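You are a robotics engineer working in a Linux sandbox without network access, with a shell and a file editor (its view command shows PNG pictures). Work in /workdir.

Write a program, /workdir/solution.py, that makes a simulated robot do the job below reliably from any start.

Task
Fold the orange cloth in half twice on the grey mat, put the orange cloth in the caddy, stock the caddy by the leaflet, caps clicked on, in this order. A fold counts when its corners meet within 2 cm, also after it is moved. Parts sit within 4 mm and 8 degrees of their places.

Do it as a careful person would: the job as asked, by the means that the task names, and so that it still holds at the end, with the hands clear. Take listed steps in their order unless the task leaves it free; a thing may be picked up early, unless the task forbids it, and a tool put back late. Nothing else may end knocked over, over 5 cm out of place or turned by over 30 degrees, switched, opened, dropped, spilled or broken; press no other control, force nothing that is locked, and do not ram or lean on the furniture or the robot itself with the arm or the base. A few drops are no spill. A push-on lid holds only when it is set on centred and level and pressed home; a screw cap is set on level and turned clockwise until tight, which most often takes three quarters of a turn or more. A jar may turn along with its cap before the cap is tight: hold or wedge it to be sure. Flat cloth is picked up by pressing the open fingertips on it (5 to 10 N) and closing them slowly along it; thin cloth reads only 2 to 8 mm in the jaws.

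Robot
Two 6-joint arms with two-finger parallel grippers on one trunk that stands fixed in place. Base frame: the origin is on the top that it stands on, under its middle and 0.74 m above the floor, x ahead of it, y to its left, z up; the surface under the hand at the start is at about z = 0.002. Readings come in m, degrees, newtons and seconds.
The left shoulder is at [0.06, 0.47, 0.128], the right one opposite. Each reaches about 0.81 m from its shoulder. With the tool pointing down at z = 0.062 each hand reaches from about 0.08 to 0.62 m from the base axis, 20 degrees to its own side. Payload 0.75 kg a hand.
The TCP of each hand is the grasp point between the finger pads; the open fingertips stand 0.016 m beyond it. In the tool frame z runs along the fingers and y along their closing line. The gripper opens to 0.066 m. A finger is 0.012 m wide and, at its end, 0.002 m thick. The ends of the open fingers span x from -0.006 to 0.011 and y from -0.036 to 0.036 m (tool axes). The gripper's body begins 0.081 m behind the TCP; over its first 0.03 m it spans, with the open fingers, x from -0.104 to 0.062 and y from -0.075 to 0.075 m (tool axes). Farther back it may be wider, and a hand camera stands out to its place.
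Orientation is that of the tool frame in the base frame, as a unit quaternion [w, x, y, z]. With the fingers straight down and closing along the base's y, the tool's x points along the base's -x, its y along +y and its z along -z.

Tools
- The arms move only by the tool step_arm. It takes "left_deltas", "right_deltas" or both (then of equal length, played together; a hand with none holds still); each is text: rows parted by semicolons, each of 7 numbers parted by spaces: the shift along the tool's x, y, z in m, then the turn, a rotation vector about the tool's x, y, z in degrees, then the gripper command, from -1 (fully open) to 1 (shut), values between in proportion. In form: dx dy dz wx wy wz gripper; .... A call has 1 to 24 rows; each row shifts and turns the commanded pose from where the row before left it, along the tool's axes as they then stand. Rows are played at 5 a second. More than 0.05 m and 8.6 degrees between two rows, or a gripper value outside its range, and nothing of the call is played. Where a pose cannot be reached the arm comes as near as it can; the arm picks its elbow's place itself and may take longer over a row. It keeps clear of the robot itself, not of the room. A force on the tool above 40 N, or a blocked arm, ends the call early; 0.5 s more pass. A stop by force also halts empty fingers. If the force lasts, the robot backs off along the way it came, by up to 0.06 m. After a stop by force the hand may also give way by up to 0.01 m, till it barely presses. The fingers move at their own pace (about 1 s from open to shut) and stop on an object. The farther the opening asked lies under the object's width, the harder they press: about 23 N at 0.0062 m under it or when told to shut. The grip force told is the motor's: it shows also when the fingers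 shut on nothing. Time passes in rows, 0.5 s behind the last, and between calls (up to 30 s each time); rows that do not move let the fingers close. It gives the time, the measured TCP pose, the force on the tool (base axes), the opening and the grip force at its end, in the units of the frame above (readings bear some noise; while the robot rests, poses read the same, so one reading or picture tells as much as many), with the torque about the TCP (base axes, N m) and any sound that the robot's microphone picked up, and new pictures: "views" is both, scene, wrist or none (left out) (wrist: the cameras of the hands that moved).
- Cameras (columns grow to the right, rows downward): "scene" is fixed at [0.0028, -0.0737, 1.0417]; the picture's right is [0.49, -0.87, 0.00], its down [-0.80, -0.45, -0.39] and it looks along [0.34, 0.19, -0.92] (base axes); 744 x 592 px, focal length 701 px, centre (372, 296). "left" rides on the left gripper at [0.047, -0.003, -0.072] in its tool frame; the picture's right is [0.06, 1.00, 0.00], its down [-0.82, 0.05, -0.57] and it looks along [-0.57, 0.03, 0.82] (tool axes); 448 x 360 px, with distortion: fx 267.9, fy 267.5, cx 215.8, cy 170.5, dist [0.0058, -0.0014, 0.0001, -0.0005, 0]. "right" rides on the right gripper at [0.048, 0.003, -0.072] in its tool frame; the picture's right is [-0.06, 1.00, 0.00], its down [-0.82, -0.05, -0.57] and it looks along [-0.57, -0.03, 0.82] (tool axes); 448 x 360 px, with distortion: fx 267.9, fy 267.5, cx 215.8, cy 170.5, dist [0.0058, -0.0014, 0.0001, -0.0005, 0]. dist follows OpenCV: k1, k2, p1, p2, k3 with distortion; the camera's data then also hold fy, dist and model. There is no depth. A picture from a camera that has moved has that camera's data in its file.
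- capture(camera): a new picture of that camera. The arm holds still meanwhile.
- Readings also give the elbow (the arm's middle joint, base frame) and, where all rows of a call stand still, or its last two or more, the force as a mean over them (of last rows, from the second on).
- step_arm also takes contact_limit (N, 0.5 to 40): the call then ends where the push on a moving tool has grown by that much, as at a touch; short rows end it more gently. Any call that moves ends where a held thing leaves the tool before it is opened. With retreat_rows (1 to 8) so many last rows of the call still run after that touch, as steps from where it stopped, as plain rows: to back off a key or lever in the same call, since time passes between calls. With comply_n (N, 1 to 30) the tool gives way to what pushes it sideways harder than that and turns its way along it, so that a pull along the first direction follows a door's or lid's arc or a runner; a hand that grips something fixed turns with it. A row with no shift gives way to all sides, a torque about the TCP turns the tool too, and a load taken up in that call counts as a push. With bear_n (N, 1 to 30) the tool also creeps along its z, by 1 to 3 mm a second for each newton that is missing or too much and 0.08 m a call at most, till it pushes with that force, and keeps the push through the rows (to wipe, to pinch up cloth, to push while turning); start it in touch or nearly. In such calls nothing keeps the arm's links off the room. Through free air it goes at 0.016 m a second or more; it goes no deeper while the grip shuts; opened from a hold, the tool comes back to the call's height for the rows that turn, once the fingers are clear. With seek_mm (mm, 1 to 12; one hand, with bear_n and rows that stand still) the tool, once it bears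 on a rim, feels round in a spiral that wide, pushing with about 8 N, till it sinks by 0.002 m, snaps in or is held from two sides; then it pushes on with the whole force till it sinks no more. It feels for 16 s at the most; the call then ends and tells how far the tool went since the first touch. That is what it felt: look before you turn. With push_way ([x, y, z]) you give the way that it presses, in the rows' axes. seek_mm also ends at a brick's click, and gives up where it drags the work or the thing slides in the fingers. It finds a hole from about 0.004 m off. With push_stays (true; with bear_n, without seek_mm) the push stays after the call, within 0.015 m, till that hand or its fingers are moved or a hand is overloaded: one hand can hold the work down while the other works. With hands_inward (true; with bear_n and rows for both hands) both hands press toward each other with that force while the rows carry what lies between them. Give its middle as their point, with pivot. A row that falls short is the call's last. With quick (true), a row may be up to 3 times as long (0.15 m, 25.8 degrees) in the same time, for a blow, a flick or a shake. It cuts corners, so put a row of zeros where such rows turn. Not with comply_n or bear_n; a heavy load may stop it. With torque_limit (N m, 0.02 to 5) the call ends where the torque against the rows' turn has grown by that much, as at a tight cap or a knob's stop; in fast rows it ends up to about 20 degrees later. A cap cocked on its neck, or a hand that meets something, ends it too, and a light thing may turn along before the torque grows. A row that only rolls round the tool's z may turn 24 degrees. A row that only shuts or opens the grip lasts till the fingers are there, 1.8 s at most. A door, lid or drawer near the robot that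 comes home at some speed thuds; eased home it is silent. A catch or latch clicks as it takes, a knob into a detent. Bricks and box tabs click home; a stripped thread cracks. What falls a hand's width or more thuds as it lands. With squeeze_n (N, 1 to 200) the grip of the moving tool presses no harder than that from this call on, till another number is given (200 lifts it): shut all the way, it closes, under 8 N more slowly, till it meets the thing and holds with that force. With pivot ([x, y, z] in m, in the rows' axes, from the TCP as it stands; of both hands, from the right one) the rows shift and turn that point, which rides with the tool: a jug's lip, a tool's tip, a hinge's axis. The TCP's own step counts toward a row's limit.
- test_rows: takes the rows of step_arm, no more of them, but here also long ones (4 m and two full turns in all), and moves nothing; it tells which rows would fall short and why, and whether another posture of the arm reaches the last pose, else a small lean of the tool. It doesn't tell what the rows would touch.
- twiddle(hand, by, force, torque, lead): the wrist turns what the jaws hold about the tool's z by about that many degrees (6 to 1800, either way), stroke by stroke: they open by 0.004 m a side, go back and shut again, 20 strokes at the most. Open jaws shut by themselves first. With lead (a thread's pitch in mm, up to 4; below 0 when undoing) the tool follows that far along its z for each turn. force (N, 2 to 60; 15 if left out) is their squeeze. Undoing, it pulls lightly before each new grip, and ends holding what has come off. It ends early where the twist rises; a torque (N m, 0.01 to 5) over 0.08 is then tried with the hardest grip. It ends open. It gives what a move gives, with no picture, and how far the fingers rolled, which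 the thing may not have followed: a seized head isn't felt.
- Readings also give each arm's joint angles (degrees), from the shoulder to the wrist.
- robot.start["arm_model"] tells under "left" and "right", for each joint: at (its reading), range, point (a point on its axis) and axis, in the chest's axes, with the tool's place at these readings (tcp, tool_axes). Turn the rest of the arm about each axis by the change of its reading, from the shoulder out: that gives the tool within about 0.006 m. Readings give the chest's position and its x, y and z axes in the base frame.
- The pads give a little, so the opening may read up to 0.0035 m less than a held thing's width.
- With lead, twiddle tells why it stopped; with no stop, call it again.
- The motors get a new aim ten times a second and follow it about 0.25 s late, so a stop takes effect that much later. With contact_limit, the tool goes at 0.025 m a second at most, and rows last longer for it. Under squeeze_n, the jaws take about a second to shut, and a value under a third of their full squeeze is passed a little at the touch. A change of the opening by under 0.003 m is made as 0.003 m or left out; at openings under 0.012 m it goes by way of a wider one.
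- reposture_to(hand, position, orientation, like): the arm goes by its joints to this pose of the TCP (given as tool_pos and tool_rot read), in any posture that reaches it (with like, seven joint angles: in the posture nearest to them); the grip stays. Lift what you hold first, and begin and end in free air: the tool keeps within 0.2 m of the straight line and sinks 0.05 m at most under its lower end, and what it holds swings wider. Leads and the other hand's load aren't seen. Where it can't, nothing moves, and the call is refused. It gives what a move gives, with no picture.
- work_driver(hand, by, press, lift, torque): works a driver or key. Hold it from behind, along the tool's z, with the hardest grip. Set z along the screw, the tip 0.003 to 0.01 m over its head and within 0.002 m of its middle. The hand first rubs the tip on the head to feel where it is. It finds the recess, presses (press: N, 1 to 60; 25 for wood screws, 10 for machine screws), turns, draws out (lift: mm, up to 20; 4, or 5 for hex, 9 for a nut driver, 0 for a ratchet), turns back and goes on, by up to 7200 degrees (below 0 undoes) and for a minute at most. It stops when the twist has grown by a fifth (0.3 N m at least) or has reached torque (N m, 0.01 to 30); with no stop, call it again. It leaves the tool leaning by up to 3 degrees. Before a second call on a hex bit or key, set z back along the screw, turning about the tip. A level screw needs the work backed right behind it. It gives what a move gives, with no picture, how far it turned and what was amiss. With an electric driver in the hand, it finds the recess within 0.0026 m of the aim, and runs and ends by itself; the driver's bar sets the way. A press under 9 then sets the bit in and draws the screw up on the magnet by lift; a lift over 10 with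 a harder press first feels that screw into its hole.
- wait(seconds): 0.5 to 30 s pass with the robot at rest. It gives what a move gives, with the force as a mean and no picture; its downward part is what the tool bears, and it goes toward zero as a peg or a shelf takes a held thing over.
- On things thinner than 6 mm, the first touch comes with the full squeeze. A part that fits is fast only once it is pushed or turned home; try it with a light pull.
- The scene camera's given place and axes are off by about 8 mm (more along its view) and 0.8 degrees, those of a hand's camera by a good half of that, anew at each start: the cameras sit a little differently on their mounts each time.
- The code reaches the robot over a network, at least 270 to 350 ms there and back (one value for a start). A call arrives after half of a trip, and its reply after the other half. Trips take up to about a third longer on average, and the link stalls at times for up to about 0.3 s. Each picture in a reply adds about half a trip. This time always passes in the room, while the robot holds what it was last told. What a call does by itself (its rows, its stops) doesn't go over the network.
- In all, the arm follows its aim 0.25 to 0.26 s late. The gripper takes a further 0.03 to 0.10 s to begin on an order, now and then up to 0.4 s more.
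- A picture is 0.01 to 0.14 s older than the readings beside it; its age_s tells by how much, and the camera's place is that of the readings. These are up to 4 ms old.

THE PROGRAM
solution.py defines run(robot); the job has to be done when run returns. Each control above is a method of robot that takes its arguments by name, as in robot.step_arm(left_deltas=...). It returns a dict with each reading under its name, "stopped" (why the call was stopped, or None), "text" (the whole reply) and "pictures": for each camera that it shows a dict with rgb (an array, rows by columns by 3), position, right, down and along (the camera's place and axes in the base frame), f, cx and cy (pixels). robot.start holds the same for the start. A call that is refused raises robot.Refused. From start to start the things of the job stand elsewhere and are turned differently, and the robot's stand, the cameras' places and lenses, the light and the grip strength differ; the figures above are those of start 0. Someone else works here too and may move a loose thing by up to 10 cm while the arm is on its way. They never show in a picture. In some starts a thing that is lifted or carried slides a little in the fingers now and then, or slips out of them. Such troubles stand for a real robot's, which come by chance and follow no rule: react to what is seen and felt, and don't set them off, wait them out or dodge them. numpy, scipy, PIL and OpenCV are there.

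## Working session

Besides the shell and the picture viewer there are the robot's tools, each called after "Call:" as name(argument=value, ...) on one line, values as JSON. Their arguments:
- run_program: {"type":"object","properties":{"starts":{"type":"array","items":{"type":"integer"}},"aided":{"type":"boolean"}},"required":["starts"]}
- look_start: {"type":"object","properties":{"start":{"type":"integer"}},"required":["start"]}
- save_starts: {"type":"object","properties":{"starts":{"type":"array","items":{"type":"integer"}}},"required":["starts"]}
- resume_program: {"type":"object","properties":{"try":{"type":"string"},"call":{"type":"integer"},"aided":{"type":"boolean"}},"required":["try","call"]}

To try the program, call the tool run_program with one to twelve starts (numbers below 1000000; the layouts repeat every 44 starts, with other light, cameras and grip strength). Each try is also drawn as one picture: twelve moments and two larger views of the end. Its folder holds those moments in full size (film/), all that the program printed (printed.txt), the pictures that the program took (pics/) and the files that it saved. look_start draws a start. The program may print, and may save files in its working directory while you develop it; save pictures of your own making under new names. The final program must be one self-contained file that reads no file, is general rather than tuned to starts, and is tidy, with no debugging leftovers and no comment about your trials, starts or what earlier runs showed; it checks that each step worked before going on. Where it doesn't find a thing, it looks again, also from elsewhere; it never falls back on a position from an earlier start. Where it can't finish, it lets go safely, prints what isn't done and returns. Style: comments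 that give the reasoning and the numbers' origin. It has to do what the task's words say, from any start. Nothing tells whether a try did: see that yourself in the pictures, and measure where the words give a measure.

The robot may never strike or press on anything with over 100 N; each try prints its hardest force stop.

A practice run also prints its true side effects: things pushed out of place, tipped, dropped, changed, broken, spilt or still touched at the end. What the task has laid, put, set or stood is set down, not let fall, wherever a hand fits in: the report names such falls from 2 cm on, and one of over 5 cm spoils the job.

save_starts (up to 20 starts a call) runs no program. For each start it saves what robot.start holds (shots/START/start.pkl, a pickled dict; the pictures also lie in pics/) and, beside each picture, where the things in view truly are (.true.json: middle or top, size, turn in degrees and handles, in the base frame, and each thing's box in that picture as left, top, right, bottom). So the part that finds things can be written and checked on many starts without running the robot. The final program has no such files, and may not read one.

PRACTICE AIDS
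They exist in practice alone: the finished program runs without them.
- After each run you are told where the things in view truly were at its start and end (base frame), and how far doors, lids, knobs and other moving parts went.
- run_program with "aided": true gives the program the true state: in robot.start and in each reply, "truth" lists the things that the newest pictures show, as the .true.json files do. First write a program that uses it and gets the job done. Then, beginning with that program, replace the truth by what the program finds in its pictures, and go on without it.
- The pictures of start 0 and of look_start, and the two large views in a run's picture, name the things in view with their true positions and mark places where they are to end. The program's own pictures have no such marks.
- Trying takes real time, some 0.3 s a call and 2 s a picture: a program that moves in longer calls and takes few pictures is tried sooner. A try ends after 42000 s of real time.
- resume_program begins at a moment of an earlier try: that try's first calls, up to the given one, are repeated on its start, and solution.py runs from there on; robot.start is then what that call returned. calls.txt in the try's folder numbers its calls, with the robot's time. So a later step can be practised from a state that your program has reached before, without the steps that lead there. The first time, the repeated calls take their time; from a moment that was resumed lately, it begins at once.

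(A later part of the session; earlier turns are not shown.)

```bash
cd /workdir; cat src/g_fold.py
```

```text
# ---------------------------------------------------------------------------------------------
# Spreading and folding
# ---------------------------------------------------------------------------------------------

def spread(arms, room, sheet, handled):
    """Hang the cloth by two neighbouring corners and lay it out, so that it trails as it lay.

    Gives the way that it was laid, 1 for ahead and -1 for back, or 0 if no such corners are in reach.
    handled: where the last tries pinched it or left its held corners; others are tried first.
    """
    options = []
    for doubt, ends in sheet.hems():
        for (left, right), way in zip(itertools.permutations(ends), (-1, 1)):
            turn = abs(wrap(heading(left[0] - right[0]) - 90))
            again = [sum(norm(corner - p) < 0.03 for p in handled) for corner, _, _ in ends]
            if turn < 100:
                options.append((doubt + turn / 10 + 30 * sum(again) + 150 * min(again), way, {"left": left, "right": right}))
    for doubt, way, corners in sorted((option for option in options if option[0] < 330), key=lambda option: option[0])[:6]:
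        # The hem is held a little taut, and laid 0.02 beyond its place, which the tug takes back.
        ends = {side: work_place(room.world) + [way * (SIDE / 2 + 0.02), sign * (SIDE / 2 - 0.007), 0]
                for side, sign in zip(SHOULDER, (1, -1))}
        choices = {side: corner_choices(at_height(p, CLOTH_Z), along, across) for side, (p, along, across) in corners.items()}
        turns = {side: wrap(along - corners[side][1]) for side, along in zip(SHOULDER, (-90, 90))}
        plan = plan_laying(room, choices, PINCH, ends, turns, 90 - 90 * way, glide(SIDE - 0.03, 0.04))
        if plan:
            dbg_pair(doubt, corners, way)  #DBG
            if take(arms, sheet, plan[0], PINCH):
                lay(arms, plan, 0.034)
                handled[:] = ends.values()
            else:
                handled += [corner for corner, _, _ in corners.values()]
            return way
    return 0


def toss(arms, room, sheet, count):
    """Hang the cloth by one point and draw it out over the mat, which turns other corners up."""
    place = work_place(room.world)
    points = [sheet.rim[k] + toward(inward) * 0.03 for _, k, inward in sheet.peaks()[:4]] + [sheet.middle]
    for way, p, side in itertools.product(np.roll([-60, 70, -90, 40], -count), points, ("right", "left")):
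        choices = [(0, at_height(p, CLOTH_Z), (yaw, lean, 0)) for yaw in range(-180, 180, 20) for lean in LEANS]
        plan = plan_laying(room, {side: choices}, PINCH, {side: place + toward(way) * 0.13}, {side: 0}, way, glide(0.28, 0))
        if plan:
            dbg("## toss", side)  #DBG
            if take(arms, sheet, plan[0], PINCH):
                lay(arms, plan, 0.034)
            return
    raise Trouble("the cloth lies out of reach")


def tug(arms, room, sheet, way):
    """Draw the cloth by two corners ahead (way 1) or back (-1); that unrolls the hem which trails.

    Shut fingertips do it by friction, as a pinch would roll another hem. They also go apart as far
    as the corners are short of the cloth's width. Says whether the corners are in reach.
    """
    frame = sheet.frame(0)
    outward = {"left": 90 - 45 * way, "right": 45 * way - 90}
    corners = {side: sheet.nearest(frame[k] + toward(outward[side]) * 0.02)
               for side, k in zip(SHOULDER, (0, 3) if way > 0 else (1, 2))}
    across = corners["left"] - corners["right"]
    apart = unit(across) * np.clip(SIDE + 0.001 - norm(across), 0, 0.03) / 2
    stance = best_stance(room, {side: [(0, at_height(p - toward(outward[side]) * 0.016, CLOTH_Z), (yaw, lean, 0))
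                                       for yaw in range(0, 360, 20) for lean in LEANS]
                                for side, p in corners.items()}, 0, (0, 0.05))
    dbg_plan([stance])  #DBG
    if stance and come_down(arms, sheet, stance, 0):
        tracks = arms.track({side: [shifted(arms, side, toward(0) * way * 0.05 + apart * sign)]
                             for side, sign in zip(SHOULDER, (1, -1))}, 0.008)
        arms.play({side: [(arms.joints(side), 0)] * 4 + track + track[-1:] for side, track in tracks.items()}, bear_n=4)
        rise(arms, stance)
    return bool(stance)


def fold_first(arms, room, sheet):
    """Both ends of the crease to be are pinched, so that the cloth hangs doubled, and it is laid down so."""
    frame = sheet.frame(0)
    points = {side: (frame[near] + frame[far]) / 2
              for side, near, far in (("left", 1, 0), ("right", 2, 3))}
    choices = {}
    for side, other in itertools.permutations(points):
        inward = heading(points[other] - points[side])
        edge = sheet.edge(points[side] + toward(inward) * 0.05, inward + 180)
        choices[side] = edge_choices(at_height(edge, CLOTH_Z), inward)
    line = choices["left"][0][1] - choices["right"][0][1]
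    turn = wrap(FOLD_WAY + 90 - heading(line), 180)
    crease = work_place(room.world) + [CREASE[0], CREASE[1], 0]
    ends = {side: crease + sign * rot_z(turn) @ line / 2 for side, sign in zip(SHOULDER, (1, -1))}
    plan = plan_laying(room, choices, PINCH, ends, dict.fromkeys(SHOULDER, turn), FOLD_WAY, glide(SIDE / 2, 0.05))
    if plan and take(arms, sheet, plan[0], PINCH, at_hems=True):
        lay(arms, plan)


CREASE = -0.003, 0.135
GU=.025;GV=.03;LV=.047;PAT=.018


def strip_axes(frame):
    """Along the strip toward the robot, and across it from the hems to the crease."""
    near_crease, near_hems, far_hems, far_crease = frame
    return unit(near_hems - far_hems + near_crease - far_crease), unit(near_crease - near_hems + far_crease - far_hems)


def plan_page(room, frame):
    """Routes on which the hands turn the strip's far half over like a page, or None.

    Both lean apart to leave each other room. The right one banks, so that what it holds is nearly
    turned over. They stop short by as much cloth as lies in and round their fingers.
    """
    along, across = strip_axes(frame)
    for (bank, lean), tilt in itertools.product(((40, 0), (36, 5), (30, 10)), (34, 42, 27)):
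        routes = {"left": [tip_pose(at_height(frame[0] - across * 0.012 - along * back, z), (heading(-along), ahead, -tilt))
                           for back, z, ahead in ((0.19, 0.08, 15), (0.155, 0.088, 8), (0.115, 0.085, 0), (0.075, 0.058, -4),
                                                  (LV + 0.005, 0.035, -5), (LV, 0.024, -5))],
                  "right": [tip_pose(at_height(frame[1] + across * GU - along * back, z), (heading(across), lean + more, -bank * share))
                            for back, z, more, share in ((0.21, 0.06, 28, -0.25), (0.16, 0.088, 24, 0), (0.115, 0.085, 18, 0.35),
                                                         (0.07, 0.055, 6, 0.85), (GV + 0.005, 0.028, 0, 1), (GV, 0.014, 0, 1))]}
        dbg("theta", bank, tilt, [min(int(inverse(side, *pose)[2]) for pose in route) for side, route in routes.items()],  #DBG
            [int(1e3 * min(room.clearance(pose, 0.04) for pose in route)) for route in routes.values()], [int(1e3 * hands_gap(dict(zip(routes, poses)))) for poses in zip(*routes.values())])  #DBG
        if (all(reachable(side, *pose) and room.clearance(pose, 0.04) > 0.012 for side, route in routes.items() for pose in route)
                and all(hands_gap(dict(zip(routes, poses))) > 0.012 for poses in zip(*routes.values()))):
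            return routes
    return None


def wall_route(frame, stance, turned):
    """The left hand's arc about the diagonal from the far hems' corner, to 5 degrees past upright."""
    along, across = strip_axes(frame)
    diagonal, outward = unit(along + across), unit(across - along)
    tip = stance[0] - across * NIP / 2
    foot = frame[2] + diagonal * ((tip - frame[2]) @ diagonal)
    radius = (tip - foot) @ outward - 0.008     # the cloth bends round rather than sharply
    route = [tip_pose(at_height(tip, 0.018), stance[1])]
    for angle, (_, R) in zip(np.radians(np.linspace(25, 95, 5)), between("left", route[0], turned, np.linspace(0.2, 1, 5))):
        route.append((foot + radius * (outward * np.cos(angle) + UP * np.sin(angle)) + UP * 0.004 - R @ TIP, R))
    return route


def clamp_wall(arms, frame):
    """Lower the right hand's jaws round the wall near its foot, and shut them. Says whether they hold two layers."""
    diagonal = unit(sum(strip_axes(frame)))
    for inset in (0.036, 0.044):
        outside, stance = ({"right": (frame[2] + diagonal * way, (heading(diagonal), 35, 0))} for way in (0.006, inset))
        arms.jaws["right"] = 0.05
        arms.move("right", raised(outside, 0.07)["right"])
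        arms.move("right", *(raised(stance, z)["right"] for z in (0.021, 0.011)), step=0.01, rest=1)
        arms.settle(raised(stance, 0.011), 0.0015)
        dbg_snap(arms, "down")  #DBG
        arms.set_jaws({"right": 0}, squeeze_n=20)
        dbg("pinch", arms.opening("left"), arms.opening("right")); dbg_rel(arms, "shut")  #DBG
        if arms.opening("right") > 0.0018:
            return True
        arms.set_jaws({"right": 0.05}, rows=2)
    rise(arms, ["right"], 0.15)
    return False


def fold_second(arms, room, sheet):
    """A pinch takes only the layer on top. So the left hand lifts the far end by the crease, till it
    stands like a wall along a diagonal; there the right hand can take both layers by their faces."""
    frame = sheet.frame(FOLD_WAY) + UP * MAT_TOP
    along, across = strip_axes(frame)
    dbg_rel(arms, "start", heading(across))  #DBG
    # The crease is a loop about 0.01 high, which the views from the hems' side show 0.004 too far out.
    choices = [(2 * off + 1000 * inset + 3 * max(0, bank - 6), frame[3] + along * inset - across * 0.004, (heading(-along) - off, lean, -bank))
               for inset in (0.01, 0.02) for off in (0, 10, 20, 30) for lean in range(0, 46, 5) for bank in (0, 6, 12, 18)]
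    stance = best_stance(room, {"left": choices}, NIP, (0, 0.05))
    page = stance and plan_page(room, frame)
    dbg_plan([stance])  #DBG
    if not page:
        return
    arms.jaws["right"] = 0.05
    travel(arms, {"right": tip_pose(at_height(frame[2], SAFE_Z), (heading(along + across), 35, 0))})
    if not come_down(arms, sheet, stance, NIP, 0.005):
        return
    if not nip(arms, "left", -across):
        return let_go(arms, stance)
    wall = wall_route(frame, stance["left"], page["left"][0])
    arms.move("left", *wall, step=0.01, tied=True, rest=1)
    if not (holds_cloth(arms, "left") and clamp_wall(arms, frame)):
        arms.move("left", *wall[-2::-1], step=0.01, tied=True)
        return let_go(arms, stance)
    arms.move_all(page, step=0.012, tied=True, rest=1)
    dbg_snap(arms, "low"); dbg("pinch", [arms.opening(s) for s in SHOULDER])  #DBG

    # Half-open jaws would drag the flap along. They open wide, with the lower finger staying where it is.
    arms.set_jaws({"left": NIP, "right": 0.012})
    track = arms.track({"right": [shifted(arms, "right", unit(UP - along) * 0.013)]}, 0.0045)["right"]
    arms.play({"right": [(joints, opening) for (joints, _), opening in zip(track + track[-1:], np.linspace(0.012, 0.04, len(track) + 1))]})
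    arms.move_all({"left": [shifted(arms, "left", UP * z) for z in (0.02, 0.05, 0.12)],
                   "right": [shifted(arms, "right", along * way + UP * z) for way, z in ((0.03, 0), (0.035, 0.03), (0.02, 0.06))]}, step=0.01)
    dbg_rel(arms, "laid")  #DBG
    stance = {"right": (frame[1] + unit(across - along) * PAT, (heading(across - along), 0, 0))}
    arms.jaws["right"] = 0.016
    travel(arms, {"left": PARKED["left"], **raised(stance, 0.05)})
    lower(arms, stance, 0.008)
    arms.play({"right": [(arms.joints("right"), 0.016)] * 8}, **downward(arms, "right"))
    rise(arms, stance)
    dbg_rel(arms, "patted")  #DBG


def flaws(sheet, way, length, width):
    """How far the sides are off a rectangle's, and how far its corners lie off the outline."""
    sides, gaps = sheet.shape(way)
    return sides - [length, width, length, width], gaps


def is_flat(sheet):
    sides, gaps = flaws(sheet, 0, SIDE, SIDE)
    return sheet.area > 0.98 and np.abs(sides - 0.002).max() < 0.007 and gaps.max() < 0.008


def is_strip(sheet):
    sides, gaps = flaws(sheet, FOLD_WAY, SIDE / 2 + 0.003, SIDE)
    return 0.48 < sheet.area < 0.57 and np.abs(sides - [0, 0.004, 0, 0.004]).max() < 0.018 and gaps.max() < 0.017


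def is_packet(sheet):
    sides, gaps = flaws(sheet, FOLD_WAY, SIDE / 2, SIDE / 2)
    return 0.23 < sheet.area < 0.3 and np.abs(sides).max() < 0.014 and gaps.max() < 0.014


def flatten(arms, room, count):
    """Spread and tug the cloth till it lies flat and square. Gives it as it then lies."""
    way, areas, handled = 0, [], []
    for _ in range(14):
        sheet = look_at_cloth(arms)
        dbg_look(arms, sheet, 0)  #DBG
        if is_flat(sheet):
            return sheet
        # Tugs go to and fro, the first against the way it was laid, as long as two of them gain anything.
        areas.append(sheet.area)
        if way and sheet.area > 0.86 and (len(areas) < 4 or len(areas) < 6 and areas[-1] > areas[-3] + 0.015):
            way = -way
            if tug(arms, room, sheet, way):
                continue
        way, areas = spread(arms, room, sheet, handled), []
        if not way:
            toss(arms, room, sheet, next(count))
    raise Trouble("the cloth could not be spread")


def is_stowed(sheet, world):
    """Whether it lies within the tray's walls, still about a quarter of the cloth in size."""
    beyond = np.abs(world.own("caddy", sheet.rim) - TRAY_MIDDLE)[:, :2] - TRAY_HALF
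    dbg("beyond", beyond.max(0))  #DBG
    return beyond.max() < 0.01 and 0.19 < sheet.area < 0.31


def stow(arms, room, sheet):
    """Carry the packet by the corner where both creases meet, and lay it along a diagonal of the tray.

    The fingers close on that corner from outside, so no layer is dragged over another, and the
    four free corners all hang straight below it.
    """
    _, free, _, closed = sheet.frame(FOLD_WAY)
    diagonal, inset = heading(closed - free), 0.024
    length = norm(closed - free) - inset
    choices = [(abs(off), at_height(closed - toward(diagonal) * inset, MAT_TOP), (diagonal + flip + off, lean, 0))
               for flip in (0, 180) for off in (0, -10, 10) for lean in LEANS]
    first = wrap(heading(room.world.pose("caddy")[1][:, 0]) + 45 - diagonal, 90)
    for turn in sorted(first + np.array([-90, 0, 90]), key=abs):
        end = room.world.point("caddy", TRAY_MIDDLE) + toward(diagonal + turn) * (length - 0.103)
        stops = [(length + 0.015, length + 0.07)] + glide(length, 0.015)
        plan = plan_laying(room, {"left": choices}, WEDGE, {"left": end}, {"left": turn}, diagonal + turn, stops)
        if plan:
            travel(arms, {"right": PARKED["right"]})
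            if take(arms, sheet, plan[0], WEDGE, MAT_TOP):
                lay(arms, plan)
            return


def fold_and_stow(arms, room):
    """Each step starts from what a look finds; after a poor one the cloth is spread out again."""
    count = itertools.count()
    for _ in range(1):
        sheet = flatten(arms, room, count)
        for lies_ready, step in ((is_flat, fold_first), (is_strip, fold_second), (is_packet, stow)):
            for _ in range(3):
                if lies_ready(sheet):
                    step(arms, room, sheet)
                    sheet = look_at_cloth(arms, step is stow)
                    dbg_look(arms, sheet, [fold_first, fold_second, stow].index(step) + 1)  #DBG
                    if step is fold_second: dbg_ends(arms, sheet.frame(FOLD_WAY)[1:2], [FOLD_WAY - 45], 'free')  #DBG
                    if step is stow and is_stowed(sheet, room.world):
                        return
        break  #DBG
        toss(arms, room, sheet, next(count))
    raise Trouble("the cloth is not folded and in the caddy")
```

```bash
cd /workdir; cat src/g_cloth.py
```

```text
# ---------------------------------------------------------------------------------------------
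# Handling the cloth
# ---------------------------------------------------------------------------------------------

PINCH = 0.032       # a narrower pinch raises too low a pleat to hold
WEDGE = 0.062
NIP = 0.026         # wide enough to straddle a crease
FOLD_WAY = 86       # the heading that the first crease faces; both hands then reach both of its ends
LEANS = range(-30, 46, 5)
BANKS = (0, -15, 15, -30, 30, -45, 45)


def raised(stance, z):
    """Poses with the lowest corner of the fingertips, which are 0.01 wide, at this height."""
    return {side: tip_pose(at_height(tip, z + 0.005 * abs(np.sin(np.radians(angles[1])))), angles)
            for side, (tip, angles) in stance.items()}


def one_step(poses):
    return {side: [pose] for side, pose in poses.items()}


def shifted(arms, side, shift):
    p, R = arms.pose(side)
    return p + shift, R


def rise(arms, sides, height=0.05):
    return arms.move_all({side: [shifted(arms, side, UP * 0.02), shifted(arms, side, UP * height)]
                          for side in sides}, step=0.012)


def downward(arms, side, force=5):
    """The options with which a call presses straight down; 5 N take hold of cloth."""
    return {"bear_n": force, "push_way": (-arms.pose(side)[1][2]).round(4).tolist()}


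def lower(arms, stance, top):
    """Bring the fingertips to just over the cloth; the arms are too stiff to go further unfelt."""
    arms.move_all(one_step(raised(stance, top + 0.012)), step=0.01, rest=1)
    arms.settle(raised(stance, top + 0.008), 0.0015)
    arms.move_all(one_step(raised(stance, top + 0.004)), rest=1)


def come_down(arms, sheet, stance, opening, top=CLOTH_Z, at_hems=False):
    """Lower the hands after a close look. Gives the stance as that mends it, or None if the cloth is gone.

    Only hands at a flat hem are mended: the camera looks aslant, and so misplaces what is raised.
    """
    arms.jaws.update(dict.fromkeys(stance, opening))
    travel(arms, raised(stance, top + 0.05), look=True)
    mended = {}
    for side, (tip, angles) in stance.items():
        view = arms.view(side)
        shift = sheet.shift_in(view, tip) if at_hems else 0
        if shift is None or not sheet.still_in(view, tip):
            dbg("## GONE")  #DBG
            return None
        mended[side] = tip + shift, angles
    lower(arms, mended, top)
    return mended


def holds_cloth(arms, side):
    """One layer reads 0.0012, a pleat 0.002 and more, and empty fingers less than 0.0005."""
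    return arms.opening(side) > 0.001


def pinch(arms, side, place, inward, top, attempts=3):
    """Press and shut the lowered fingers. Where the edge slides out of them, they try further in."""
    (tip, angles), opening = place, arms.jaws[side]
    for attempt in range(attempts):
        if attempt:
            arms.jaws[side] = opening
            rise(arms, [side], 0.025)
            lower(arms, {side: (tip + toward(inward) * 0.003 * attempt, angles)}, top)
        arms.play({side: [(arms.joints(side), opening)] * 5}, squeeze_n=200, **downward(arms, side))
        # Under a limit to their squeeze the jaws shut within the one row.
        arms.play({side: [(arms.joints(side), 0)]}, squeeze_n=20, **downward(arms, side))
        dbg("pinch", side, arms.opening(side))  #DBG
        if holds_cloth(arms, side):
            return True
    return False


def nip(arms, side, inward):
    """Take a crease that the lowered fingers straddle. Says whether they hold it.

    The hand goes inward as the jaws close, so the finger on the cloth stays put and drags no layer
    over another. It starts a row ahead, as the arm follows later than the jaws.
    """
    arms.play({side: [(arms.joints(side), NIP)] * 5}, squeeze_n=200, **downward(arms, side, 3))
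    track = arms.track({side: [shifted(arms, side, inward * 0.014)]}, 0.0036)[side]
    openings = np.linspace(NIP, 0.013, len(track))
    arms.play({side: [(joints, opening) for (joints, _), opening in zip(track, openings)]}, **downward(arms, side, 3))
    arms.play({side: [(arms.joints(side), 0)]}, squeeze_n=20, **downward(arms, side, 3))
    return holds_cloth(arms, side)


def lift(arms, stance):
    """Lift the pinched cloth a little. Says whether all hands hold it; if not, all let go."""
    if all(holds_cloth(arms, side) for side in stance):
        arms.move_all(one_step(raised(stance, 0.04)), step=0.008, tied=True)
        if all(holds_cloth(arms, side) for side in stance):
            return True
    dbg("## MISS", [arms.opening(side) for side in stance])  #DBG
    arms.move_all(one_step(raised(stance, 0.014)), step=0.008, tied=True)
    let_go(arms, stance)
    return False


def take(arms, sheet, stance, opening, top=CLOTH_Z, at_hems=False):
    """Come down, pinch and lift. Says whether all hands hold the cloth."""
    stance = come_down(arms, sheet, stance, opening, top, at_hems)
    if not stance:
        return False
    for side, place in stance.items():
        pinch(arms, side, place, heading(sheet.middle - place[0]), top)
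    return lift(arms, stance)


def let_go(arms, sides, opening=0.026):
    arms.set_jaws(dict.fromkeys(sides, opening), rows=2)
    rise(arms, sides)


def swung(before, after):
    """Routes from stance to stance. Two hands go round their middle, which keeps the cloth taut."""
    steps = np.linspace(0, 1, 7)
    routes = {side: between(side, tip_pose(*before[side]), tip_pose(*after[side]), steps) for side in after}
    if len(routes) == 2:
        tips = [np.array([p + R @ TIP for p, R in routes[side]]) for side in SHOULDER]
        lines = tips[0] - tips[1]
        slack = (np.linspace(norm(lines[0]), norm(lines[-1]), len(steps)) - norm(lines))[:, None] * unit(lines)
        for side, sign in zip(SHOULDER, (1, -1)):
            routes[side] = [(p + sign * gap / 2, R) for (p, R), gap in zip(routes[side], slack)]
    return {side: route[1:] for side, route in routes.items()}


def lay(arms, plan, opening=0.026):
    """Follow a plan of plan_laying() and let go. If one hand loses the cloth, the other lays it down."""
    paces = [(0.015, 2), (0.015, 4)] + [(0.012, 0)] * (len(plan) - 4) + [(0.006, 1)]   # the rests calm its swing
    for k, (step, rest) in enumerate(paces, 1):
        routes = swung(plan[1], plan[2]) if k == 2 else {side: [tip_pose(*place)] for side, place in plan[k].items()}
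        if not (arms.move_all(routes, step=step, rest=rest, tied=True)
                or arms.move_all({side: route[-1:] for side, route in routes.items()}, step=step, rest=rest, tied=True)):
            dbg("## STOP", arms.reply["stopped"])  #DBG
            break
        dbg_leg(arms, k)  #DBG
    dbg("laid with", [arms.opening(side) for side in plan[0]], [arms.reply[side + "_contact_force"] for side in plan[0]])  #DBG
    let_go(arms, plan[0], opening)


def corner_choices(corner, along, across):
    """Pinches at a corner with the pleat along one edge, so that it sends no wave into the cloth."""
    tip = corner + toward(along) * 0.009 + toward(across) * (PINCH / 2 + 0.004)
    return [(2 * abs(off), tip, (along + flip + off, lean, 0))
            for flip in (0, 180) for off in range(-48, 49, 8) for lean in LEANS]


def edge_choices(edge, inward):
    """Pinches whose pleat runs inward from an edge."""
    return [(3 * abs(off), edge + toward(inward) * 0.01, (inward + flip + off, lean, 0))
            for flip in (0, 180) for off in (0, -6, 6, -12, 12) for lean in LEANS]


def carried(room, before, tips, yaws):
    """The next stance: at these places, at about these yaws and tilted as need be.

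    No wrist may pass the end of its range: it would roll back the long way and wring the cloth.
    """
    choices = {}
    for side, (_, (yaw, *tilt)) in before.items():
        roll = wrist_roll(side, before[side]) - (yaws[side] - yaw)
        places = [(2 * abs(off) + np.hypot(lean - tilt[0], bank - tilt[1]), tips[side], (yaws[side] + off, lean, bank))
                  for off in (0, -12, 12, -24, 24) for lean in LEANS for bank in {tilt[1], *BANKS}]
        choices[side] = [choice for choice in places if abs(wrist_roll(side, choice[1:]) - roll) < 130]
    return best_stance(room, choices, 0)


def glide(length, drag):
    """Stops (way still to go, height) that brush a hanging cloth's hem on the mat and lay it down.

    The hands go further than they sink, by drag, which sweeps the hem back and pulls it straight.
    """
    return [(length + drag, length + 0.02), (length - 0.025, length - 0.03), (0.012, 0.03), (0, 0.014)]


def plan_laying(room, choices, opening, ends, turns, way, stops):
    """Stances that pinch the cloth, lift it straight up, turn it and go along way to the ends, or None."""
    for stance in good_stances(room, choices, opening, (0, 0.05)):
        yaws = {side: angles[0] for side, (_, angles) in stance.items()}
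        legs = [({side: at_height(tip, stops[0][1]) for side, (tip, _) in stance.items()}, yaws)]
        legs += [({side: at_height(end - toward(way) * back, z) for side, end in ends.items()},
                  {side: yaws[side] + turns[side] for side in stance}) for back, z in stops]
        plan = [stance]
        for tips, turned in legs:
            plan.append(plan[-1] and carried(room, plan[-1], tips, turned))
        dbg_plan(plan)  #DBG
        if plan[-1]:
            return plan
    return None
```

```bash
cd /workdir; cat src/f_sheet.py src/d_room.py
```

```text
# ---------------------------------------------------------------------------------------------
# Seeing the cloth
# ---------------------------------------------------------------------------------------------

SIDE = 0.278        # of the cloth, as it measures lying flat
CLOTH_Z = 0.004     # the top of one layer on the mat


class Sheet:
    """The cloth's outline as the views show it at the height of an edge that lies on the mat."""

    @classmethod
    def seen_in(cls, views, middle, z=CLOTH_Z):
        """The largest orange thing round this place, or None."""
        grid = Map(middle - 0.36, middle + 0.36, 0.001)
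        masks, seen = zip(*(grid.warp(view, view.orange(), z) for view in views))
        share = (np.array(masks) * seen).sum(0) / np.maximum(np.sum(seen, 0), 1)
        found = blobs(share > 0.5, 5000)
        dbg_views(views)  #DBG
        return cls(grid, ndimage.binary_fill_holes(found[0]), share, np.any(seen, 0)) if found else None

    def __init__(self, grid, mask, share, seen):
        self.grid, self.mask, self.share = grid, mask, share
        self.unseen = np.sum(grow(mask, 3) & ~seen)
        self.area = self.mask.sum() * self.grid.cell ** 2 / SIDE ** 2
        self.middle = self.grid.to_table(np.argwhere(self.mask).mean(0)[::-1], 0)
        rim = max(cv2.findContours(self.mask.astype(np.uint8), cv2.RETR_EXTERNAL, cv2.CHAIN_APPROX_NONE)[0], key=len)
        self.yaw = cv2.minAreaRect(rim)[2]
        # The outline runs anticlockwise, with a point for each mm.
        rim = ndimage.gaussian_filter1d(rim[::-1, 0].astype(float), 1, 0, mode="wrap")
        run = np.r_[0, np.cumsum(norm(np.diff(rim, axis=0)))]
        self.rim = self.grid.to_table(np.stack([np.interp(np.arange(run[-1]), run, c) for c in rim.T], 1), 0)

    def border(self, way):
        """The straight line along the side that faces about this way, as (point, outward heading)."""
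        way += wrap(self.yaw - way, 90)
        offsets = self.rim - self.middle
        out, along = offsets @ toward(way), offsets @ toward(way + 90)
        keep = (out > 0) & (np.abs(along) < 0.75 * np.abs(along).max())
        fit = least_squares(lambda line: line[0] + line[1] * along[keep] - out[keep], [np.median(out[keep]), 0],
                            loss="cauchy", f_scale=0.001).x
        return self.middle + toward(way) * fit[0], way - np.degrees(np.arctan(fit[1]))

    def frame(self, way):
        """Where the four borders meet, anticlockwise from the corner ahead and to the left."""
        lines = [self.border(way + 90 * k) for k in range(4)]
        normals = np.array([toward(h)[:2] for _, h in lines])
        reach = np.array([p @ toward(h) for p, h in lines])
        return np.array([at_height(np.linalg.solve(normals[[k, k - 3]], reach[[k, k - 3]]), 0) for k in range(4)])

    def shape(self, way):
        """The frame's sides, and how far each of its corners lies off the outline."""
        frame = self.frame(way)
        return norm(frame - np.roll(frame, -1, 0)), np.array([norm(self.nearest(p) - p) for p in frame])

    def shift_in(self, view, near):
        """How a close view has the straight edge at this place shifted, or None if it is not there."""
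        along = unit(np.roll(self.rim, -3, 0) - np.roll(self.rim, 3, 0))
        points = self.rim + UP * CLOTH_Z
        keep = np.flatnonzero((norm(self.rim - at_height(near, 0)) < 0.05) & view.sees(points))[::2]
        points, outward = points[keep], np.cross(along[keep], UP)
        i, found, _ = view.find_edges(points, along[keep], outward, -view.tealness, 18, 0.15)
        beyond = ((view.on_plane(found, CLOTH_Z) - points[i]) * outward[i]).sum(1)
        if len(i) == 0 or np.sum(np.abs(beyond - np.median(beyond)) < 0.003) < 0.35 * len(keep):
            return None
        dbg("shift %.1f" % (np.median(beyond) * 1e3), np.sum(np.abs(beyond - np.median(beyond)) < 0.003), len(keep))  #DBG
        return unit(outward.sum(0)) * np.median(beyond)

    def still_in(self, view, near):
        """Whether a close view has most of the cloth round this place where it was."""
        points = self.grid.points(CLOTH_Z)[::2, ::2]
        inside = grow(self.mask, -5)[::2, ::2] & (norm(points - near) < 0.035) & view.sees(points)
        orange = sample(view.orange(), view.pixels(points[inside]), 0, False) > 0
        dbg("still", orange.sum(), inside.sum())  #DBG
        return orange.sum() >= 0.6 * inside.sum()

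    def nearest(self, p):
        return self.rim[np.argmin(norm(self.rim - at_height(p, 0)))]

    def edge(self, p, way):
        """Where a line from p leaves the cloth, as a mean over the width of a pinch."""
        offsets = self.rim - at_height(p, 0)
        near = (np.abs(offsets @ toward(way + 90)) < 0.016) & (offsets @ toward(way) > 0)
        return at_height(p, 0) + toward(way) * np.median(offsets[near] @ toward(way))

    def peaks(self):
        """Points of the outline that may be corners: (doubt, index in the outline, inward heading).

        A corner that lies free is sharp, square and at the same place in all views; the end of a
        fold is blunter, and as it stands higher the views disagree about it.
        """
        def chords(mm):
            return [unit(np.roll(self.rim, -sign * mm, 0) - self.rim) for sign in (1, -1)]

        def angles(mm):
            ahead, behind = chords(mm)
            return np.degrees(np.arctan2(np.cross(ahead, behind)[:, 2], (ahead * behind).sum(1))) % 360

        fine, mid, coarse = angles(5), angles(11), angles(22)
        disputed = ndimage.uniform_filter(4 * self.share * (1 - self.share), 21)
        result = []
        for k in np.flatnonzero((mid == ndimage.minimum_filter1d(mid, 31, mode="wrap")) & (mid < 145)):
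            doubt = max(0, fine[k] - 105) + abs(mid[k] - 92) / 2 + abs(coarse[k] - 88) / 2
            doubt += 200 * sample(disputed, self.grid.to_cells(self.rim[k:k + 1]))[0]
            result.append((doubt, k, heading(sum(chords(22))[k])))
        return sorted(result)

    def hems(self):
        """Pairs of peaks that may be the ends of one hem, as (doubt, [(corner, along the hem, across it)] * 2).

        Between neighbouring corners the outline is no longer than the hem and winds little; on
        its way to the opposite corner it has to get round a third one.
        """
        ways = np.roll(self.rim, -8, 0) - np.roll(self.rim, 8, 0)
        ways = np.degrees(np.arctan2(ways[:, 1], ways[:, 0]))
        winding = np.abs(wrap(np.roll(ways, -1) - ways))
        result = []
        for (doubt, i, inward), (other_doubt, j, other_inward) in itertools.permutations(self.peaks()[:8], 2):
            between_them = np.arange(i, i + (j - i) % len(self.rim)) % len(self.rim)
            chord = self.rim[j] - self.rim[i]
            if 0.1 < norm(chord) < SIDE + 0.012 and len(between_them) < 0.55 * len(self.rim):
                ends = (self.rim[i], inward - 45, inward + 45), (self.rim[j], other_inward + 45, other_inward - 45)
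                askew = abs(wrap(ends[0][1] - heading(chord))) + abs(wrap(ends[1][1] - heading(-chord)))
                doubts = (doubt, other_doubt, askew / 6, winding[between_them[18:-18]].sum() / 5,
                          max(0, len(between_them) - 1000 * SIDE) / 2, 300 * max(0, 0.18 - norm(chord)))
                dbg_hem(ends, doubts)  #DBG
                result.append((sum(doubts), ends))
        return sorted(result, key=lambda hem: hem[0])


def work_place(world):
    """Where the cloth is spread: as far left as the mat, the caddy and the right hand's reach allow."""
    x, y, _ = world.pose("mat")[0]
    caddy = world.point("caddy", box_points(BLOCK[0], TRAY[1], 1))[:, 1].min()
    return np.array([x - 0.035, min(0.03, y + MAT_HALF[0] - 0.004, caddy - 0.02) - SIDE / 2 - 0.016, 0])


def look_at_cloth(arms, caddy_first=False):
    """Three views from nearly straight above, turned so that the fingers hide different parts.

    If they miss some of the cloth, more are added from round about.
    """
    arms.jaws.update(dict.fromkeys(SHOULDER, FULL_OPENING))
    place, tray, views = work_place(arms.world), arms.world.point("caddy", TRAY_MIDDLE), []
    on_mat = [("right", place + [*offset, 0]) for offset in ((0.03, 0), (0.03, 0.1), (0, -0.12), (-0.08, 0.03))]
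    at_caddy = [("left", tray + [*offset, 0]) for offset in ((0, 0), (-0.1, -0.08))]
    for side, target in at_caddy + on_mat if caddy_first else on_mat + at_caddy:
        others, fresh = {other: PARKED[other] for other in SHOULDER if other != side}, []
        for turn in (60, 0, -60):
            pose = looking_at(target, heading(target - SHOULDER[side]) + turn, -20, 0.245)
            if reachable(side, *pose):
                travel(arms, {side: pose, **({} if fresh else others)}, look=True)
                fresh.append(arms.view(side))
        arms.world.adjust(fresh, ("mat", "caddy"), CLOSE)
        views += fresh
        sheet = Sheet.seen_in(views, target)
        if sheet and sheet.unseen < 150:
            break
    if not sheet:
        raise Trouble("the cloth was not found")
    return sheet
# ---------------------------------------------------------------------------------------------
# Keeping clear of things
# ---------------------------------------------------------------------------------------------


def box_points(low, high, spacing=0.014):
    ticks = [np.linspace(a, b, 2 + int((b - a) / spacing)) for a, b in zip(low, high)]
    grid = np.stack(np.meshgrid(*ticks), -1).reshape(-1, 3)
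    return grid[((grid == low) | (grid == high)).any(1)]


def box_distance(points, low, high):
    beyond = np.maximum(low - points, points - high)
    return norm(np.maximum(beyond, 0)) + np.minimum(beyond.max(-1), 0)


def post_distance(points, foot, radius, height):
    """Distance from an upright cylinder."""
    out, up = norm(points[..., :2] - foot[:2]) - radius, points[..., 2] - foot[2] - height
    return np.hypot(np.maximum(out, 0), np.maximum(up, 0)) + np.minimum(np.maximum(out, up), 0)


# Pictures show the gripper's body as a cross within its stated box: the fingers' rail, a housing
# on a stalk, the camera opposite it, and the wrist behind them (tool frame).
HAND_BOXES = np.array([[[-0.035, -0.075, -0.125], [0.035, 0.075, -0.081]],
                       [[-0.106, -0.027, -0.145], [-0.035, 0.027, -0.081]],
                       [[0.035, -0.013, -0.1], [0.064, 0.013, -0.065]],
                       [[-0.038, -0.038, -0.24], [0.038, 0.038, -0.125]]])
BODY_POINTS = np.vstack([box_points(*box) for box in HAND_BOXES])
FOREARM_RADIUS = 0.045


def finger_points(opening):
    """Points round both fingers, which widen from their ends as finger_lines() tells."""
    back = np.linspace(0, 0.09, 16)[:, None, None]
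    across, out = np.linspace(0, 1, 5)[:, None], np.linspace(0, 1, 3)
    x = (0.0074 + 0.18 * back) * across + np.maximum(-0.0028 - 0.363 * back, -0.033) * (1 - across)
    y = opening / 2 + np.minimum(0.002 + 0.511 * back, 0.042) * out
    finger = np.stack(np.broadcast_arrays(x, y, TIP[2] - back), -1).reshape(-1, 3)
    return np.vstack([finger, finger * [1, -1, 1]])


def forearm_points(side, pose):
    elbow, wrist = forward(side, inverse(side, *pose))[2][2:4]
    return np.linspace(elbow, wrist, 9)


def hands_gap(poses):
    """The room between the two hands and their forearms."""
    gaps = []
    for side, other in itertools.permutations(poses):
        (p, R), (q, S) = poses[side], poses[other]
        for points, radius in ((p + BODY_POINTS[::2] @ R.T, 0), (forearm_points(side, (p, R)), FOREARM_RADIUS)):
            gaps += [box_distance((points - q) @ S, *box).min() - radius for box in HAND_BOXES]
    left, right = (forearm_points(side, poses[side]) for side in SHOULDER)
    return min(*gaps, norm(left[:, None] - right).min() - 2 * FOREARM_RADIUS)


class Room:
    """What stands on the table."""

    def __init__(self, world):
        self.world = world
        self.feet, self.stocked = {}, {}    # of the parts: on the table, and in the caddy's frame

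    def parts(self):
        return {**self.feet, **{name: self.world.point("caddy", own) for name, own in self.stocked.items()}}

    def on_table(self, p):
        """Whether a part can stand here: beside the caddy, short of the leaflet, within reach."""
        return (box_distance(self.world.own("caddy", p), BLOCK[0], TRAY[1]) > 0.003
                and -0.08 < p[0] < self.world.pose("mat")[0][0] + 0.21
                and 0.09 < norm((p - SHOULDER["left"])[:2]) < 0.68)

    def distance(self, points, skip=()):
        # The leaflet leans back by 36 degrees from about the mat's far edge, on the caddy's side.
        mat = self.world.pose("mat")[0]
        leaflet = np.maximum((mat[0] + 0.168 - points[:, 0]) * 0.81 + points[:, 2] * 0.59,
                             mat[1] + 0.21 - points[:, 1])
        found = [leaflet, mat[0] + 0.36 - points[:, 0], post_distance(points, np.zeros(3), 0.045, 1)]
        found += [post_distance(points, shoulder, 0.075, 0.06) for shoulder in SHOULDER.values()]
        own = self.world.own("caddy", points)
        inside_tray = (TRAY_HALF - np.abs(own - TRAY_MIDDLE)[:, :2]).min(1)
        found += [box_distance(own, *BLOCK), np.maximum(box_distance(own, *TRAY), inside_tray)]
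        for name, foot in self.parts().items():
            if name not in skip:
                found += [post_distance(points, foot, *post) for post in PARTS[name].posts]
        return np.min(found, 0)

    def clearance(self, pose, opening, skip=()):
        """The least room round the hand. The table counts only for what is not a finger."""
        p, R = pose
        body, fingers = p + BODY_POINTS @ R.T, p + finger_points(opening) @ R.T
        return min(body[:, 2].min(), self.distance(np.vstack([body, fingers]), skip).min())


def tip_pose(tip, angles):
    """The TCP pose that has the fingertips' end at this place; angles as tool_rot() takes them."""
    R = tool_rot(*angles)
    return tip - R @ TIP, R


def strain(side, pose):
    """A cost, in the measure of degrees of tilt, that grows as the elbow straightens."""
    return 3 * max(0, 62 - inverse(side, *pose)[2]) if reachable(side, *pose) else np.inf


def wrist_roll(side, place):
    return inverse(side, *tip_pose(*place))[5]


def stances(room, side, choices, opening, rises=(0,), skip=(), most=30):
    """The usable ones among (cost, fingertip place, angles), best first, also when so much higher."""
    rated = [(cost + np.hypot(*angles[1:]) + max(strain(side, tip_pose(tip + UP * h, angles)) for h in rises),
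              tip, angles) for cost, tip, angles in choices]
    usable = []
    for cost, tip, angles in sorted(rated, key=lambda choice: choice[0]):
        if cost == np.inf or len(usable) == most:
            break
        clear = min(room.clearance(tip_pose(tip + UP * h, angles), opening, skip) for h in rises)
        if clear > 0.008:
            usable.append((cost + 3000 * max(0, 0.022 - clear), tip, angles))
    return sorted(usable, key=lambda choice: choice[0])


def good_stances(room, choices, opening, rises=(0,)):
    """For one hand or two that leave each other room: {side: (fingertip place, angles)}, best first.

    There is one for each way round that the wrists can be rolled.
    """
    each = [[(cost, place, wrist_roll(side, place) > 0)
             for cost, *place in stances(room, side, options, opening, rises, most=60)]
            for side, options in choices.items()]
    given = set()
    for together in sorted(itertools.product(*each), key=lambda pair: sum(choice[0] for choice in pair)):
        _, places, rolls = zip(*together)
        poses = {side: tip_pose(*place) for side, place in zip(choices, places)}
        if rolls not in given and (len(poses) == 1 or hands_gap(poses) > 0.02):
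            given.add(rolls)
            yield dict(zip(choices, places))


def best_stance(room, choices, opening, rises=(0,)):
    return next(good_stances(room, choices, opening, rises), None)


def aloft(side, pose):
    """The pose lifted to the safe height, and drawn toward the shoulder if that overstretches the arm."""
    p, R = at_height(pose[0], max(pose[0][2], SAFE_Z)), pose[1]
    while inverse(side, p, R)[2] < 42:
        p = p + 0.005 * unit(at_height(SHOULDER[side] - p, 0))
    return p, R


def travel(arms, goals, look=False):
    """Up to the safe height, across and down. A hand that would be in the way is parked first."""
    def routes(ends):
        return {side: [aloft(side, arms.pose(side)), aloft(side, end), end] for side, end in ends.items()}

    def roomy(ends):
        ways = {side: [arms.pose(side)] * 9 for side in SHOULDER}
        ways.update({side: between(side, *route[:2], np.linspace(0.2, 1, 8)) + route[2:]
                     for side, route in routes(ends).items()})
        return all(hands_gap(dict(zip(ways, poses))) > 0.015 for poses in zip(*ways.values()))

    if not roomy(goals):
        arms.move_all(routes(PARKED))
    return arms.move_all(routes(goals), look=look)
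```

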